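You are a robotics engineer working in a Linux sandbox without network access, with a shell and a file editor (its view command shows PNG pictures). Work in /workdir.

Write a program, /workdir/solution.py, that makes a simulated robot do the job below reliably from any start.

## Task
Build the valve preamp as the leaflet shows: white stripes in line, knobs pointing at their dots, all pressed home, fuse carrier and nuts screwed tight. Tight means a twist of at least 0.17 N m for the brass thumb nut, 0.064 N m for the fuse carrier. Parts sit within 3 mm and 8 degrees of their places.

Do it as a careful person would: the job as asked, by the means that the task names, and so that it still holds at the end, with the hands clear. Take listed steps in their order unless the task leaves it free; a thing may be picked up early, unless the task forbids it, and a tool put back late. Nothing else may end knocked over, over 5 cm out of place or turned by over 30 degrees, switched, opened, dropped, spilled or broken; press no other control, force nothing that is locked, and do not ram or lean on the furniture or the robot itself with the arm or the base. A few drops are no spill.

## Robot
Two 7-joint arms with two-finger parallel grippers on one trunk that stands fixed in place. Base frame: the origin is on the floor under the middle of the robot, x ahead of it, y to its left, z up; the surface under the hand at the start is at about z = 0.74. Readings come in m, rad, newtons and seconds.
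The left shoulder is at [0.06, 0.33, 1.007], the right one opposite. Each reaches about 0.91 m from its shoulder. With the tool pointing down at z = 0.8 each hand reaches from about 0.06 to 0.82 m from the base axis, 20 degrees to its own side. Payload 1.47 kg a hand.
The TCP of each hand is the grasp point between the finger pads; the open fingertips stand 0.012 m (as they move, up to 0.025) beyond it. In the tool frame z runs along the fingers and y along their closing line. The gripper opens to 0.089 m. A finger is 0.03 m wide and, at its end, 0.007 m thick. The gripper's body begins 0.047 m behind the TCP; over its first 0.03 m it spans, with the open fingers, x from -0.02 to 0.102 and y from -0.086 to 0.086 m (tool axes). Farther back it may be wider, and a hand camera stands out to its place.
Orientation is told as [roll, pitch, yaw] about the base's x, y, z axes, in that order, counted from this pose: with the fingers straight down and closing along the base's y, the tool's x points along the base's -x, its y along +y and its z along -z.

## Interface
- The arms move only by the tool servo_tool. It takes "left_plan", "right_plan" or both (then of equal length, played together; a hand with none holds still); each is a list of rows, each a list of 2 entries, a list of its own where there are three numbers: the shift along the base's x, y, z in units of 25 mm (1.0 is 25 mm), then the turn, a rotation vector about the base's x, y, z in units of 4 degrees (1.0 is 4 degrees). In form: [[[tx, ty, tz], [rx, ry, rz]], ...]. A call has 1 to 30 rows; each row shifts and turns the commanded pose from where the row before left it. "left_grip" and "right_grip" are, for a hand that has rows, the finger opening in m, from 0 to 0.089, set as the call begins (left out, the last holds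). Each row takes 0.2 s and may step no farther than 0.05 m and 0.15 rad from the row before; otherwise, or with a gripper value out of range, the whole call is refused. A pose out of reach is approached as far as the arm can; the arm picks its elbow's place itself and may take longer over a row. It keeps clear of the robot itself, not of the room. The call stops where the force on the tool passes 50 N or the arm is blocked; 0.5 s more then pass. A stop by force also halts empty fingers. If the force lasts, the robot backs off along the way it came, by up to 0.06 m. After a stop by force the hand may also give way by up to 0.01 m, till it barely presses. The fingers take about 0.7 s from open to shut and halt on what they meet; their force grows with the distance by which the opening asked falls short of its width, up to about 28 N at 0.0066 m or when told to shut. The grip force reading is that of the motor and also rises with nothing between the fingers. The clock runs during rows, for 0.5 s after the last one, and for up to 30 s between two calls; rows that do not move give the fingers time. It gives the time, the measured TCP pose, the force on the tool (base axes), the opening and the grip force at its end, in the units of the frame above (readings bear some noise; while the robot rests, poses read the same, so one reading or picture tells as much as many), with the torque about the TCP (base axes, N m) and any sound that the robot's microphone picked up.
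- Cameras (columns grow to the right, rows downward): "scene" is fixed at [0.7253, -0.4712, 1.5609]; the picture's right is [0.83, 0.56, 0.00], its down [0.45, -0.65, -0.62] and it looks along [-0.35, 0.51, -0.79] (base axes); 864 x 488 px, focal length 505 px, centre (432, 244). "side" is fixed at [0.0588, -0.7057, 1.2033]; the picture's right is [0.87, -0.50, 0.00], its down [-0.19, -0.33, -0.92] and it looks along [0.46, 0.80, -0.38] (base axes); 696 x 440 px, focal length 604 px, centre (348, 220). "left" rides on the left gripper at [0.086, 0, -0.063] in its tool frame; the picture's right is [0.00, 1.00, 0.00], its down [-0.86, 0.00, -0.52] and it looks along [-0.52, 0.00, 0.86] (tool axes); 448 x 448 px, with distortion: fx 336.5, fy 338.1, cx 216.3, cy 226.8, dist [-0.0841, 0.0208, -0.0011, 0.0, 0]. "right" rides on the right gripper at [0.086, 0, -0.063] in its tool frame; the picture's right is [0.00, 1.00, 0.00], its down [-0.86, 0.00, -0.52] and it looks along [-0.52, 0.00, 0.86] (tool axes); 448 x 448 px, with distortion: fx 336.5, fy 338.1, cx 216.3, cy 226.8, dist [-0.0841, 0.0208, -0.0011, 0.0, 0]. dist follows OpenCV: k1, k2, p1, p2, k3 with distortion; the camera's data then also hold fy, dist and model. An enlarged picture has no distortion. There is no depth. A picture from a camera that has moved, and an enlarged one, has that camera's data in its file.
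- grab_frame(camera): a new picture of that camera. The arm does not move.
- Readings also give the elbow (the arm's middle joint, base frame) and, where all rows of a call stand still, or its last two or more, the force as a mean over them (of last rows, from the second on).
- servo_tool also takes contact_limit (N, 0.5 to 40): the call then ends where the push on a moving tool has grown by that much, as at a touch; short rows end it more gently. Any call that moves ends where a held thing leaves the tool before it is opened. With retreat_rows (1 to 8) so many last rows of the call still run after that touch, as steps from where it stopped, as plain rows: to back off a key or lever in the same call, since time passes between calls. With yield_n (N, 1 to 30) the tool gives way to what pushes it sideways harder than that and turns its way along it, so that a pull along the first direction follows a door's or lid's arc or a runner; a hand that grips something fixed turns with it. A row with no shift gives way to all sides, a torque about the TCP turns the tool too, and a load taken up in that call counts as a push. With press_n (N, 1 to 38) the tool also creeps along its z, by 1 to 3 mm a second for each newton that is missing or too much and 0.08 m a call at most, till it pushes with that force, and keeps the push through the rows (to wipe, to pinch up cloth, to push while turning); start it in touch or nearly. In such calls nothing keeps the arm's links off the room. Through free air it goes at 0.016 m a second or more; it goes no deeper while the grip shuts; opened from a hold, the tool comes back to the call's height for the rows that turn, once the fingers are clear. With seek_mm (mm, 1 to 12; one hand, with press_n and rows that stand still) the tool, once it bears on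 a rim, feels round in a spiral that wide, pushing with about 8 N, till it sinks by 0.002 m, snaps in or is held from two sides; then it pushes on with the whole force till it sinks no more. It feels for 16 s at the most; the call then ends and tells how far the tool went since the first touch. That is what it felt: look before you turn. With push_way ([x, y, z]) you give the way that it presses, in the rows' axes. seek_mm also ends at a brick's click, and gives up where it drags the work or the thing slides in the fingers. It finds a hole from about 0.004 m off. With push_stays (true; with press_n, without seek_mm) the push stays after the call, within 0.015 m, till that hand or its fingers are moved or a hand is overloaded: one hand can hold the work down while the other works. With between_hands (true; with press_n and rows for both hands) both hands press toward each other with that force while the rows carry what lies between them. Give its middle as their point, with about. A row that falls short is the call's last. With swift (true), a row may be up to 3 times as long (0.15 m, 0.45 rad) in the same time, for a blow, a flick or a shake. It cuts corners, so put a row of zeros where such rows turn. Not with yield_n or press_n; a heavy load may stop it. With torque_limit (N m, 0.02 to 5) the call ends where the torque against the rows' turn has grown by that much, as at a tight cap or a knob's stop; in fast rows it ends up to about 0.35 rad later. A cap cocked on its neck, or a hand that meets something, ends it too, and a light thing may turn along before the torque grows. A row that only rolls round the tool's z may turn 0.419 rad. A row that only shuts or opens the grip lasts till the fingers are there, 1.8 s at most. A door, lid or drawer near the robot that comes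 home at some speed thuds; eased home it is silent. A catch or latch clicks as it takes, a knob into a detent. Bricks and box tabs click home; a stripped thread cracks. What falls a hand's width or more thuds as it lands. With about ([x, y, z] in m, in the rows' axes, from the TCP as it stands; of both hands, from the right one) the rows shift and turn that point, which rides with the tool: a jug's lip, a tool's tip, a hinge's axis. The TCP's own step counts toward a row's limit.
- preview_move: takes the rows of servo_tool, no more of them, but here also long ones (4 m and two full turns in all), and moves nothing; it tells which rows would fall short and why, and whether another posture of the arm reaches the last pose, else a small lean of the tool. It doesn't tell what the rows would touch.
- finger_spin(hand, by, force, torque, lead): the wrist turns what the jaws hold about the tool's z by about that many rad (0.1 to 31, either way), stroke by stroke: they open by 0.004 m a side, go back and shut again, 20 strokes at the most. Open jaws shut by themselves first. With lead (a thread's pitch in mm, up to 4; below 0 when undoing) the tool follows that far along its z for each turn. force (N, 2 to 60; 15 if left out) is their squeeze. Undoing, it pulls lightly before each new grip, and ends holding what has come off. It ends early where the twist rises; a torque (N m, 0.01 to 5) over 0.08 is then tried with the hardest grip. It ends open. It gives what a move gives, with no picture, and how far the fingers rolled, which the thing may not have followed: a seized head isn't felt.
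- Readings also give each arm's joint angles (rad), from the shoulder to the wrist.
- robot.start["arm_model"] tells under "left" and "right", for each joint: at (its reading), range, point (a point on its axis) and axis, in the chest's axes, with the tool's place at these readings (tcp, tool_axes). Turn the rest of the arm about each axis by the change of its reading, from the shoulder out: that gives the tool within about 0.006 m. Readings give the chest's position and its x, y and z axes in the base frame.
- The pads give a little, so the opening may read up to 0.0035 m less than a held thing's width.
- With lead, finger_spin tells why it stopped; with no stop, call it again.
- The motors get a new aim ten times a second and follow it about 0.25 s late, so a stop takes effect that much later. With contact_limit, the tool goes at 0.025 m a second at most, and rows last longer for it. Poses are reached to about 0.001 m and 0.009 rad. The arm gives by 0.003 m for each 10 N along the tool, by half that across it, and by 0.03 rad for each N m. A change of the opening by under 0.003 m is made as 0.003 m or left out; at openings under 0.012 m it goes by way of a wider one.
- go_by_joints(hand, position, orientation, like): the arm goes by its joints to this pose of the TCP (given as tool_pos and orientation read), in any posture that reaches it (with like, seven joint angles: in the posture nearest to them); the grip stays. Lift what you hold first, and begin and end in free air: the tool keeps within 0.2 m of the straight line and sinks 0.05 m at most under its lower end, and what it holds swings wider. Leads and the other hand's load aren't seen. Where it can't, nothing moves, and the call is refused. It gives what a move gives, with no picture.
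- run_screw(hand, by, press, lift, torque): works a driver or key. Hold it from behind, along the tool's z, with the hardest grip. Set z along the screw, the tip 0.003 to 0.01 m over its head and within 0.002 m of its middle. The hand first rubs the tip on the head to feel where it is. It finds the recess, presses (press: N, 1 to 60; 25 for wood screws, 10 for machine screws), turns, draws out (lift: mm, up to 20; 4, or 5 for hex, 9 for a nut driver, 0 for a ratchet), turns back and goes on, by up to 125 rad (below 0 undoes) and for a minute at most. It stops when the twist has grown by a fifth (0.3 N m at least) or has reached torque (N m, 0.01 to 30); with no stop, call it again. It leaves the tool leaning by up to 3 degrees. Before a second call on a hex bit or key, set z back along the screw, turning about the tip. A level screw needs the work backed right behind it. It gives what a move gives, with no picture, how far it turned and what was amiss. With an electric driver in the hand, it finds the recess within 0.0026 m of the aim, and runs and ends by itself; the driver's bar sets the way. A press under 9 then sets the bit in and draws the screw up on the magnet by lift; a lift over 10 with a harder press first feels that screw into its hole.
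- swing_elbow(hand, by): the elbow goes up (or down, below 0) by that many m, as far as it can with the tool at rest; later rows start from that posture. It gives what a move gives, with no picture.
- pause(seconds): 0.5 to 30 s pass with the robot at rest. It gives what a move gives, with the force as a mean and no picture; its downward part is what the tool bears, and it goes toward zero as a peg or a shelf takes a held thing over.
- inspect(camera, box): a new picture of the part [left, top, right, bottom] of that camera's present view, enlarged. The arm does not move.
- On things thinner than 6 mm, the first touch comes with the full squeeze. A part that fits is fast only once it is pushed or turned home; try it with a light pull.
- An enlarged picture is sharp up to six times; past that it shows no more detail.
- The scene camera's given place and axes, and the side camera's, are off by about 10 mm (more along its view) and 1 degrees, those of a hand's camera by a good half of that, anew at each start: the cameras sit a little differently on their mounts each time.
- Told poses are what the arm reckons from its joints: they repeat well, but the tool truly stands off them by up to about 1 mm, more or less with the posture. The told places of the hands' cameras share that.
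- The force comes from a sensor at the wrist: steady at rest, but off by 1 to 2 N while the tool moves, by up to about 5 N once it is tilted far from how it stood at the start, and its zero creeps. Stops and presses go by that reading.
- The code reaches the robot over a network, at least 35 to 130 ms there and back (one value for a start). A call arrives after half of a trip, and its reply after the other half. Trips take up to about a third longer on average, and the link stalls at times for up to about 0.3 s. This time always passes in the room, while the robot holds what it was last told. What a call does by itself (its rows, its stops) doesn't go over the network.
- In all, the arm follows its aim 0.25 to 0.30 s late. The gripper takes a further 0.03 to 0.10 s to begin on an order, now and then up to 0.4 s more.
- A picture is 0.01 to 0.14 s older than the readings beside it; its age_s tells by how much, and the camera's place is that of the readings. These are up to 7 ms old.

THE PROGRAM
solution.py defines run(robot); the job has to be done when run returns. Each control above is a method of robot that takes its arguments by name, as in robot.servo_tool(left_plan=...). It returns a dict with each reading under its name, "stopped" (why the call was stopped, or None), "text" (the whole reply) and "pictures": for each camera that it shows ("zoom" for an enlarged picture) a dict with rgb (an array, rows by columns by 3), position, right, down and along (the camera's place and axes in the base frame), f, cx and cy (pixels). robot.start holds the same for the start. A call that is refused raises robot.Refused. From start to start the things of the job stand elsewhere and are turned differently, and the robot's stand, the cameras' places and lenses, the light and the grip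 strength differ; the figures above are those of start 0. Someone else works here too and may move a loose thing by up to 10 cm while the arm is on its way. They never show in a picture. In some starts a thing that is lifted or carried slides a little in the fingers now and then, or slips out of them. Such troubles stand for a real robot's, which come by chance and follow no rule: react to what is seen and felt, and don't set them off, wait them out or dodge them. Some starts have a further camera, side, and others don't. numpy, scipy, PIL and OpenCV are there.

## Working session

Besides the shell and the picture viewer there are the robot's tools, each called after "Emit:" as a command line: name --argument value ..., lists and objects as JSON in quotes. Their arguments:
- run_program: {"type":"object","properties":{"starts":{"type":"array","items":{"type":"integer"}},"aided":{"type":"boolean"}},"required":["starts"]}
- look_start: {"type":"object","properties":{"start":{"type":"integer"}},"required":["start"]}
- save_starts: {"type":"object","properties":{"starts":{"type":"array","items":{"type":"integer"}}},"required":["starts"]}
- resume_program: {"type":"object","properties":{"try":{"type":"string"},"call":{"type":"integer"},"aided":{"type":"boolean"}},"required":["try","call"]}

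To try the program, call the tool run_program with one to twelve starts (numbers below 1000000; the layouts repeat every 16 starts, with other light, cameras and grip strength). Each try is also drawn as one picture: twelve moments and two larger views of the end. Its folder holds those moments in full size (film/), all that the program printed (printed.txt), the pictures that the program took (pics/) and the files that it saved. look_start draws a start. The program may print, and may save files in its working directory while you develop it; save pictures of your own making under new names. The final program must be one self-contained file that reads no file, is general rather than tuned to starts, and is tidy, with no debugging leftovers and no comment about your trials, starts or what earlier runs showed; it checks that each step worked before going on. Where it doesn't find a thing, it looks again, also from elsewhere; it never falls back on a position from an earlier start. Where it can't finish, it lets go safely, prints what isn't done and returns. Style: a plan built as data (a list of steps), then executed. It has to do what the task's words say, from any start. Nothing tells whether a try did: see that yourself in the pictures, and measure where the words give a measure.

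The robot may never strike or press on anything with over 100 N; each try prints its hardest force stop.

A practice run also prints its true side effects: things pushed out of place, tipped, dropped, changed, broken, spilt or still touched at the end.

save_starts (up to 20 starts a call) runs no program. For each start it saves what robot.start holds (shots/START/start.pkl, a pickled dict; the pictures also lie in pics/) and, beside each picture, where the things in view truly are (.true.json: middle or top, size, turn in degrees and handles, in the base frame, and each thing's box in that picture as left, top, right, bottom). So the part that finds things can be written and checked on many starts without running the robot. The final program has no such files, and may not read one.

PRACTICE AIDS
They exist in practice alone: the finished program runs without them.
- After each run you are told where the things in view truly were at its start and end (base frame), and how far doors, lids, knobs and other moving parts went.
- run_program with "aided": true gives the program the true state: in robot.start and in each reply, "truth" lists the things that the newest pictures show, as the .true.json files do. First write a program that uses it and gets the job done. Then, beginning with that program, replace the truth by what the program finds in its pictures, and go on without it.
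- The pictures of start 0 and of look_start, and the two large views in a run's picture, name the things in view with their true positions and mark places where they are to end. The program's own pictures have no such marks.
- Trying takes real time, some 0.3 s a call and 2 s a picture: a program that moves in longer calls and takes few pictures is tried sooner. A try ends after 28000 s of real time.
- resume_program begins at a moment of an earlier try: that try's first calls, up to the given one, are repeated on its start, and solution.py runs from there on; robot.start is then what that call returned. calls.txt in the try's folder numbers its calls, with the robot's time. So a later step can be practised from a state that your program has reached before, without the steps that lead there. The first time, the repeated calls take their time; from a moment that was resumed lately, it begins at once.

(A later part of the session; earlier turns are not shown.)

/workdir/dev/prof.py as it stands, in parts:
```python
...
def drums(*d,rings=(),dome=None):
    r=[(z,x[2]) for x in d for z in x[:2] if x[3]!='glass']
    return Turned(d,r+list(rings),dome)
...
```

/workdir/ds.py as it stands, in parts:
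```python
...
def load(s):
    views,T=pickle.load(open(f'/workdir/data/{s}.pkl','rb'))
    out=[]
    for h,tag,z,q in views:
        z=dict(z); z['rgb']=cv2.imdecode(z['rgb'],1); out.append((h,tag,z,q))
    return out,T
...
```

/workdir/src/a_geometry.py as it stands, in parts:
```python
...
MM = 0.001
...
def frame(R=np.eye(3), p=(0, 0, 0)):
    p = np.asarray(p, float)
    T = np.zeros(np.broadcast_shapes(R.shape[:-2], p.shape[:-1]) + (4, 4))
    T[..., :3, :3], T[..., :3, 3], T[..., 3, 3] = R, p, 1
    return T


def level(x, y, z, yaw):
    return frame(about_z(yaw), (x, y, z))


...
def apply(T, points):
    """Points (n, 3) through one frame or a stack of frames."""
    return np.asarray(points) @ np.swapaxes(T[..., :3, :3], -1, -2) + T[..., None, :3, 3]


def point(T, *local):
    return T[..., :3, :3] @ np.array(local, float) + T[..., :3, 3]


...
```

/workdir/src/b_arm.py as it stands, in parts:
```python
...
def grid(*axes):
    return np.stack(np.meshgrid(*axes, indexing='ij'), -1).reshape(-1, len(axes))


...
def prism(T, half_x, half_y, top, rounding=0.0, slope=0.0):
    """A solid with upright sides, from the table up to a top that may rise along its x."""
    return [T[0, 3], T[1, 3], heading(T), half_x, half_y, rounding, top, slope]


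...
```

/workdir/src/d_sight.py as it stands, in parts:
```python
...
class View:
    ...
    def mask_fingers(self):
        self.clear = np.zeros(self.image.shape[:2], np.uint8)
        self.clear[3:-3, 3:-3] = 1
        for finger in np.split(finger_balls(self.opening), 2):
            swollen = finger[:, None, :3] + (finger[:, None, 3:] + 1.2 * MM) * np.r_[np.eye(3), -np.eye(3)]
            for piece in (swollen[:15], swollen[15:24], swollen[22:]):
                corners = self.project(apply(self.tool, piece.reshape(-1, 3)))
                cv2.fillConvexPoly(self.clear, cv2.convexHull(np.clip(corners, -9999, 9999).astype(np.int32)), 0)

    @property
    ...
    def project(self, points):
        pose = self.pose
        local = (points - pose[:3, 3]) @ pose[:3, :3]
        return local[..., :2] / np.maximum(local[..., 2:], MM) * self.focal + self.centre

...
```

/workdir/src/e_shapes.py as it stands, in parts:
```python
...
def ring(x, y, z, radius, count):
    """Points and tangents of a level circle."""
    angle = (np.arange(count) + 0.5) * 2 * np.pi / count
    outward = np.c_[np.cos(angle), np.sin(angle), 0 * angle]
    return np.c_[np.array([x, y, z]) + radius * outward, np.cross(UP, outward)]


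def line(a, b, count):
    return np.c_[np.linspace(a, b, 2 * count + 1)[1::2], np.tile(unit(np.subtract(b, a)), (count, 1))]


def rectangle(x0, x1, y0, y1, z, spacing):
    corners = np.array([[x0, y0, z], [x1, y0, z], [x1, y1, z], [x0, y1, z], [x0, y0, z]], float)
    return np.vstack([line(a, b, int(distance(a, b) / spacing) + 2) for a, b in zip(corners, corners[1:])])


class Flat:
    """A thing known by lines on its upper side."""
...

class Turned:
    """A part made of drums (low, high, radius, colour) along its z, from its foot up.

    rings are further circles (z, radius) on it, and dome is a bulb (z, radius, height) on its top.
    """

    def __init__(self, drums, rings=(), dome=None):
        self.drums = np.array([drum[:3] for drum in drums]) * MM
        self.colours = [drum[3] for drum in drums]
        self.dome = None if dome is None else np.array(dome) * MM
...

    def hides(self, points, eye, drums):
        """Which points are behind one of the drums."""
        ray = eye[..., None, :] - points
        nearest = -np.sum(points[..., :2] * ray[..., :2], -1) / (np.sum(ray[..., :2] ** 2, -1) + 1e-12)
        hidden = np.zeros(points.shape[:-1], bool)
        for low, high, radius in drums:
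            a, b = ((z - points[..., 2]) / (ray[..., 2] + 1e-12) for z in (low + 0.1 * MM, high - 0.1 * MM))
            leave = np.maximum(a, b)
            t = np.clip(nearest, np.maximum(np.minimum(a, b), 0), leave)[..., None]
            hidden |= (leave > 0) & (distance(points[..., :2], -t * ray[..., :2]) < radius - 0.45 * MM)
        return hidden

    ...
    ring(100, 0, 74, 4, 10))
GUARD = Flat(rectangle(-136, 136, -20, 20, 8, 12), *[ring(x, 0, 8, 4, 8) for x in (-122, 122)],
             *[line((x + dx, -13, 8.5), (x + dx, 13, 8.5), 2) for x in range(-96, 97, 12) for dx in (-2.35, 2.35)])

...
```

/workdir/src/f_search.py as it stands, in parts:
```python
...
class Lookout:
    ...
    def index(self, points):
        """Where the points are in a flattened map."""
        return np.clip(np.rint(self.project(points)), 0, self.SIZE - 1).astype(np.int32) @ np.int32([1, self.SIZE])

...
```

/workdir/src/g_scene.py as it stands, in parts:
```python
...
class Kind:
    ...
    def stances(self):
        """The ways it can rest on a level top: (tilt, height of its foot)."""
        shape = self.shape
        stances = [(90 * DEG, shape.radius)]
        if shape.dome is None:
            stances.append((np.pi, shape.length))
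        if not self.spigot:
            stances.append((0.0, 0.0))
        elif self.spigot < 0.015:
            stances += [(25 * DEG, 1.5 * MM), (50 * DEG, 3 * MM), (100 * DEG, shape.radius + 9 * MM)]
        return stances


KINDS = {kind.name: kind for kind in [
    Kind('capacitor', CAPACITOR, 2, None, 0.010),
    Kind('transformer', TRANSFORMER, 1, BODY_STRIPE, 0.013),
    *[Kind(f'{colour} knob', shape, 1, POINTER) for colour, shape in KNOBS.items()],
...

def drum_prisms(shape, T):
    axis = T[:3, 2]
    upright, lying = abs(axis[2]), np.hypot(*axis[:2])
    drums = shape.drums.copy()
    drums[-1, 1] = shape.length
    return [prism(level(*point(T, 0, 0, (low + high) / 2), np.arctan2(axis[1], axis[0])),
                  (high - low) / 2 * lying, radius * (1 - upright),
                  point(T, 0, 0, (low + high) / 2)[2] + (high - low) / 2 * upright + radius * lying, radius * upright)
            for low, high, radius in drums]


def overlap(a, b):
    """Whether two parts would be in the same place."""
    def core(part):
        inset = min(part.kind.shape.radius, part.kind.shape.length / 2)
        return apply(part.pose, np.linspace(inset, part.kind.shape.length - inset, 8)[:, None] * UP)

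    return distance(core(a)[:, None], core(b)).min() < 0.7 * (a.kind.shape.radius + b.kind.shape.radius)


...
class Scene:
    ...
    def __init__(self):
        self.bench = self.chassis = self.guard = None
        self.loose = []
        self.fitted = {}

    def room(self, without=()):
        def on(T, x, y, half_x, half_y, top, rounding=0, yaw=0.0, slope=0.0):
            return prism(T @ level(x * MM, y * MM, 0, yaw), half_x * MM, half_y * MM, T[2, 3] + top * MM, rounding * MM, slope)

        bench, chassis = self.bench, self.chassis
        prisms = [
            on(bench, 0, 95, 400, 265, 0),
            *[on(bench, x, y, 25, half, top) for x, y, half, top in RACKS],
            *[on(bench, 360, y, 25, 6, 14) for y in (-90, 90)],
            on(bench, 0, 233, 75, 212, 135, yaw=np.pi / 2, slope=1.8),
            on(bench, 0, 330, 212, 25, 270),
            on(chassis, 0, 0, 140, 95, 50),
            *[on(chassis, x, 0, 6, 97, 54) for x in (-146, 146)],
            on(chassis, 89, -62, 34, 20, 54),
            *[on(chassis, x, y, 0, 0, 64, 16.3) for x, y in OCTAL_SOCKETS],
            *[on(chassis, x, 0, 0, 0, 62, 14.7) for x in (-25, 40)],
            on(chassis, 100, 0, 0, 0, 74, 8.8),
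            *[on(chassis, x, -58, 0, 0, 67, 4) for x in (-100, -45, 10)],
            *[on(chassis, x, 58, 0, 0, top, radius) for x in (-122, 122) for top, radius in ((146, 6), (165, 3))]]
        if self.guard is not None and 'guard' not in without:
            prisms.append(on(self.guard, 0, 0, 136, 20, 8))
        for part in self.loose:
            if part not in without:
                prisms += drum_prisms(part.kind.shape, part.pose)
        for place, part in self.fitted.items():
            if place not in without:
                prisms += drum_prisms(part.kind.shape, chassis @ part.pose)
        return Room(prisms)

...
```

View /workdir/v/a.png

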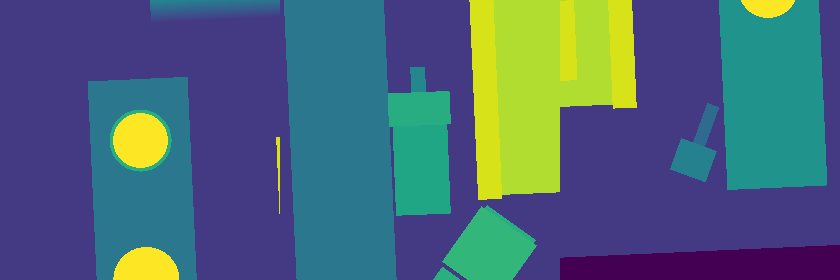

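```bash
cd /workdir; python - <<'E'
import re
# ---- shapes: prisms, balls, plate
s=open('src/e_shapes.py').read()
s=s.replace('''class Turned:
    """A part made of drums''','''class Strip(Flat):
    """A level strip; as with a turned part, length is its extent along z and radius half its width."""

    def __init__(self, half_span, radius, length, *lines):
        super().__init__(rectangle(-half_span, half_span, -radius, radius, length, 12), *lines)
        self.half_span, self.radius, self.length = half_span * MM, radius * MM, length * MM
        self.skin = grid(np.linspace(-half_span, half_span, 19), [-radius, 0, radius], [0, length]) * MM

    def prisms(self, T):
        return [prism(T, self.half_span, self.radius, T[2, 3] + self.length)]


class Turned:
    """A part made of drums''')
s=s.replace('''
    def hides(self, points, eye, drums):''','''        self.solid = self.drums.copy()
        self.solid[-1, 1] = self.length
        self.skin = np.vstack([ring(0, 0, z, radius, 10)[:, :3] for low, high, radius in self.solid
                               for z in np.linspace(low, high, 3)])

    def prisms(self, T):
        upright, lying, yaw = abs(T[2, 2]), np.hypot(*T[:2, 2]), np.arctan2(T[1, 2], T[0, 2])
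        prisms = []
        for low, high, radius in self.solid:
            centre, half = point(T, 0, 0, (low + high) / 2), (high - low) / 2
            prisms.append(prism(level(*centre, yaw), half * lying, radius * (1 - upright),
                                centre[2] + half * upright + radius * lying, radius * upright))
        return prisms

    def hides(self, points, eye, drums):''')
s=s.replace('''GUARD = Flat(rectangle(-136, 136, -20, 20, 8, 12), *[ring(x, 0, 8, 4, 8) for x in (-122, 122)],
             *[line(''','''GUARD = Strip(136, 20, 8, *[ring(x, 0, 8, 4, 8) for x in (-122, 122)],
              *[line(''')
open('src/e_shapes.py','w').write(s)

s=open('src/d_sight.py').read()
s=s.replace('''                corners = self.project(apply(self.tool, piece.reshape(-1, 3)))
                cv2.fillConvexPoly(self.clear, cv2.convexHull(np.clip(corners, -9999, 9999).astype(np.int32)), 0)
''','''                self.mask(piece.reshape(-1, 3))

    def mask(self, points):
        """Rules out what is behind a solid with these corners, given in the tool's frame."""
        corners = self.project(apply(self.tool, points))
        cv2.fillConvexPoly(self.clear, cv2.convexHull(np.clip(corners, -9999, 9999).astype(np.int32)), 0)
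''')
open('src/d_sight.py','w').write(s)

s=open('src/g_scene.py').read()
a=s.index('def drum_prisms'); b=s.index('def overlap(a, b)')
s=s[:a]+s[b:]
s=s.replace('drum_prisms(part.kind.shape, part.pose)','part.kind.shape.prisms(part.pose)').replace('drum_prisms(part.kind.shape, chassis @ part.pose)','part.kind.shape.prisms(chassis @ part.pose)')
s=s.replace('''        if self.guard is not None and 'guard' not in without:
            prisms.append(on(self.guard, 0, 0, 136, 20, 8))
''','')
s=s.replace("self.bench = self.chassis = self.guard = None","self.bench = self.chassis = None")
s=s.replace('''KINDS = {kind.name: kind for kind in [
''','''KINDS = {kind.name: kind for kind in [
    Kind('guard', GUARD, 1),
''')
s=s.replace('''        shape = self.shape
        stances = [(90''','''        shape = self.shape
        if shape is GUARD:
            return [(0.0, 0.0), (0.0, 0.010), (0.0, 0.022)]
        stances = [(90''')
open('src/g_scene.py','w').write(s)
E
sed -n '/^def overlap/,$p' src/g_scene.py | head -30; python - <<'E'
import json,glob
for s in (0,1,2,3):
    T=json.load(open(glob.glob(f'/workdir/shots/{s}/pics/*scene.true.json')[0]))
    T=T if isinstance(T,list) else T.get('things',T)
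    for t in T:
        if 'guard' in t['name'] or 'rest' in t['name']: print(t)
E
```

```text
def overlap(a, b):
    """Whether two parts would be in the same place."""
    def core(part):
        inset = min(part.kind.shape.radius, part.kind.shape.length / 2)
        return apply(part.pose, np.linspace(inset, part.kind.shape.length - inset, 8)[:, None] * UP)

    return distance(core(a)[:, None], core(b)).min() < 0.7 * (a.kind.shape.radius + b.kind.shape.radius)


def sunk(drums, T, room, share):
    """Whether the drums' axis would come nearer to the room's things than this share of their radius."""
    low, high, radius = drums[drums[:, 1] - drums[:, 0] > 5 * MM].T
    axis = np.linspace(low, high, 5)[1:4, :, None] * T[:3, 2] + T[:3, 3]
    return room.overlap(axis, share * np.minimum(radius, (high - low) / 4)).any()


class Scene:
    """Where everything is, as last seen."""

    def __init__(self):
        self.bench = self.chassis = None
        self.loose = []
        self.fitted = {}

    def room(self, without=()):
        def on(T, x, y, half_x, half_y, top, rounding=0, yaw=0.0, slope=0.0):
            return prism(T @ level(x * MM, y * MM, 0, yaw), half_x * MM, half_y * MM, T[2, 3] + top * MM, rounding * MM, slope)

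        bench, chassis = self.bench, self.chassis
        prisms = [
{'name': 'black valve guard', 'centre': [0.478, -0.236, 0.766], 'size': [0.272, 0.04, 0.008], 'yaw': 3.0, 'tilt': 0, 'foot_top_z': [0.762, 0.77], 'box': [320, 327, 472, 430]}
{'name': 'black valve guard', 'centre': [0.499, -0.248, 0.766], 'size': [0.272, 0.04, 0.008], 'yaw': -3.0, 'tilt': 0, 'foot_top_z': [0.762, 0.77], 'box': [452, 117, 525, 146]}
{'name': 'black valve guard', 'centre': [0.587, -0.26, 0.766], 'size': [0.272, 0.04, 0.008], 'yaw': 2.0, 'tilt': 0, 'foot_top_z': [0.762, 0.77], 'box': [504, 147, 628, 197]}
{'name': 'black valve guard', 'centre': [0.659, -0.312, 0.766], 'size': [0.272, 0.04, 0.008], 'yaw': 3.0, 'tilt': 0, 'foot_top_z': [0.762, 0.77], 'box': [318, 131, 429, 163]}
```

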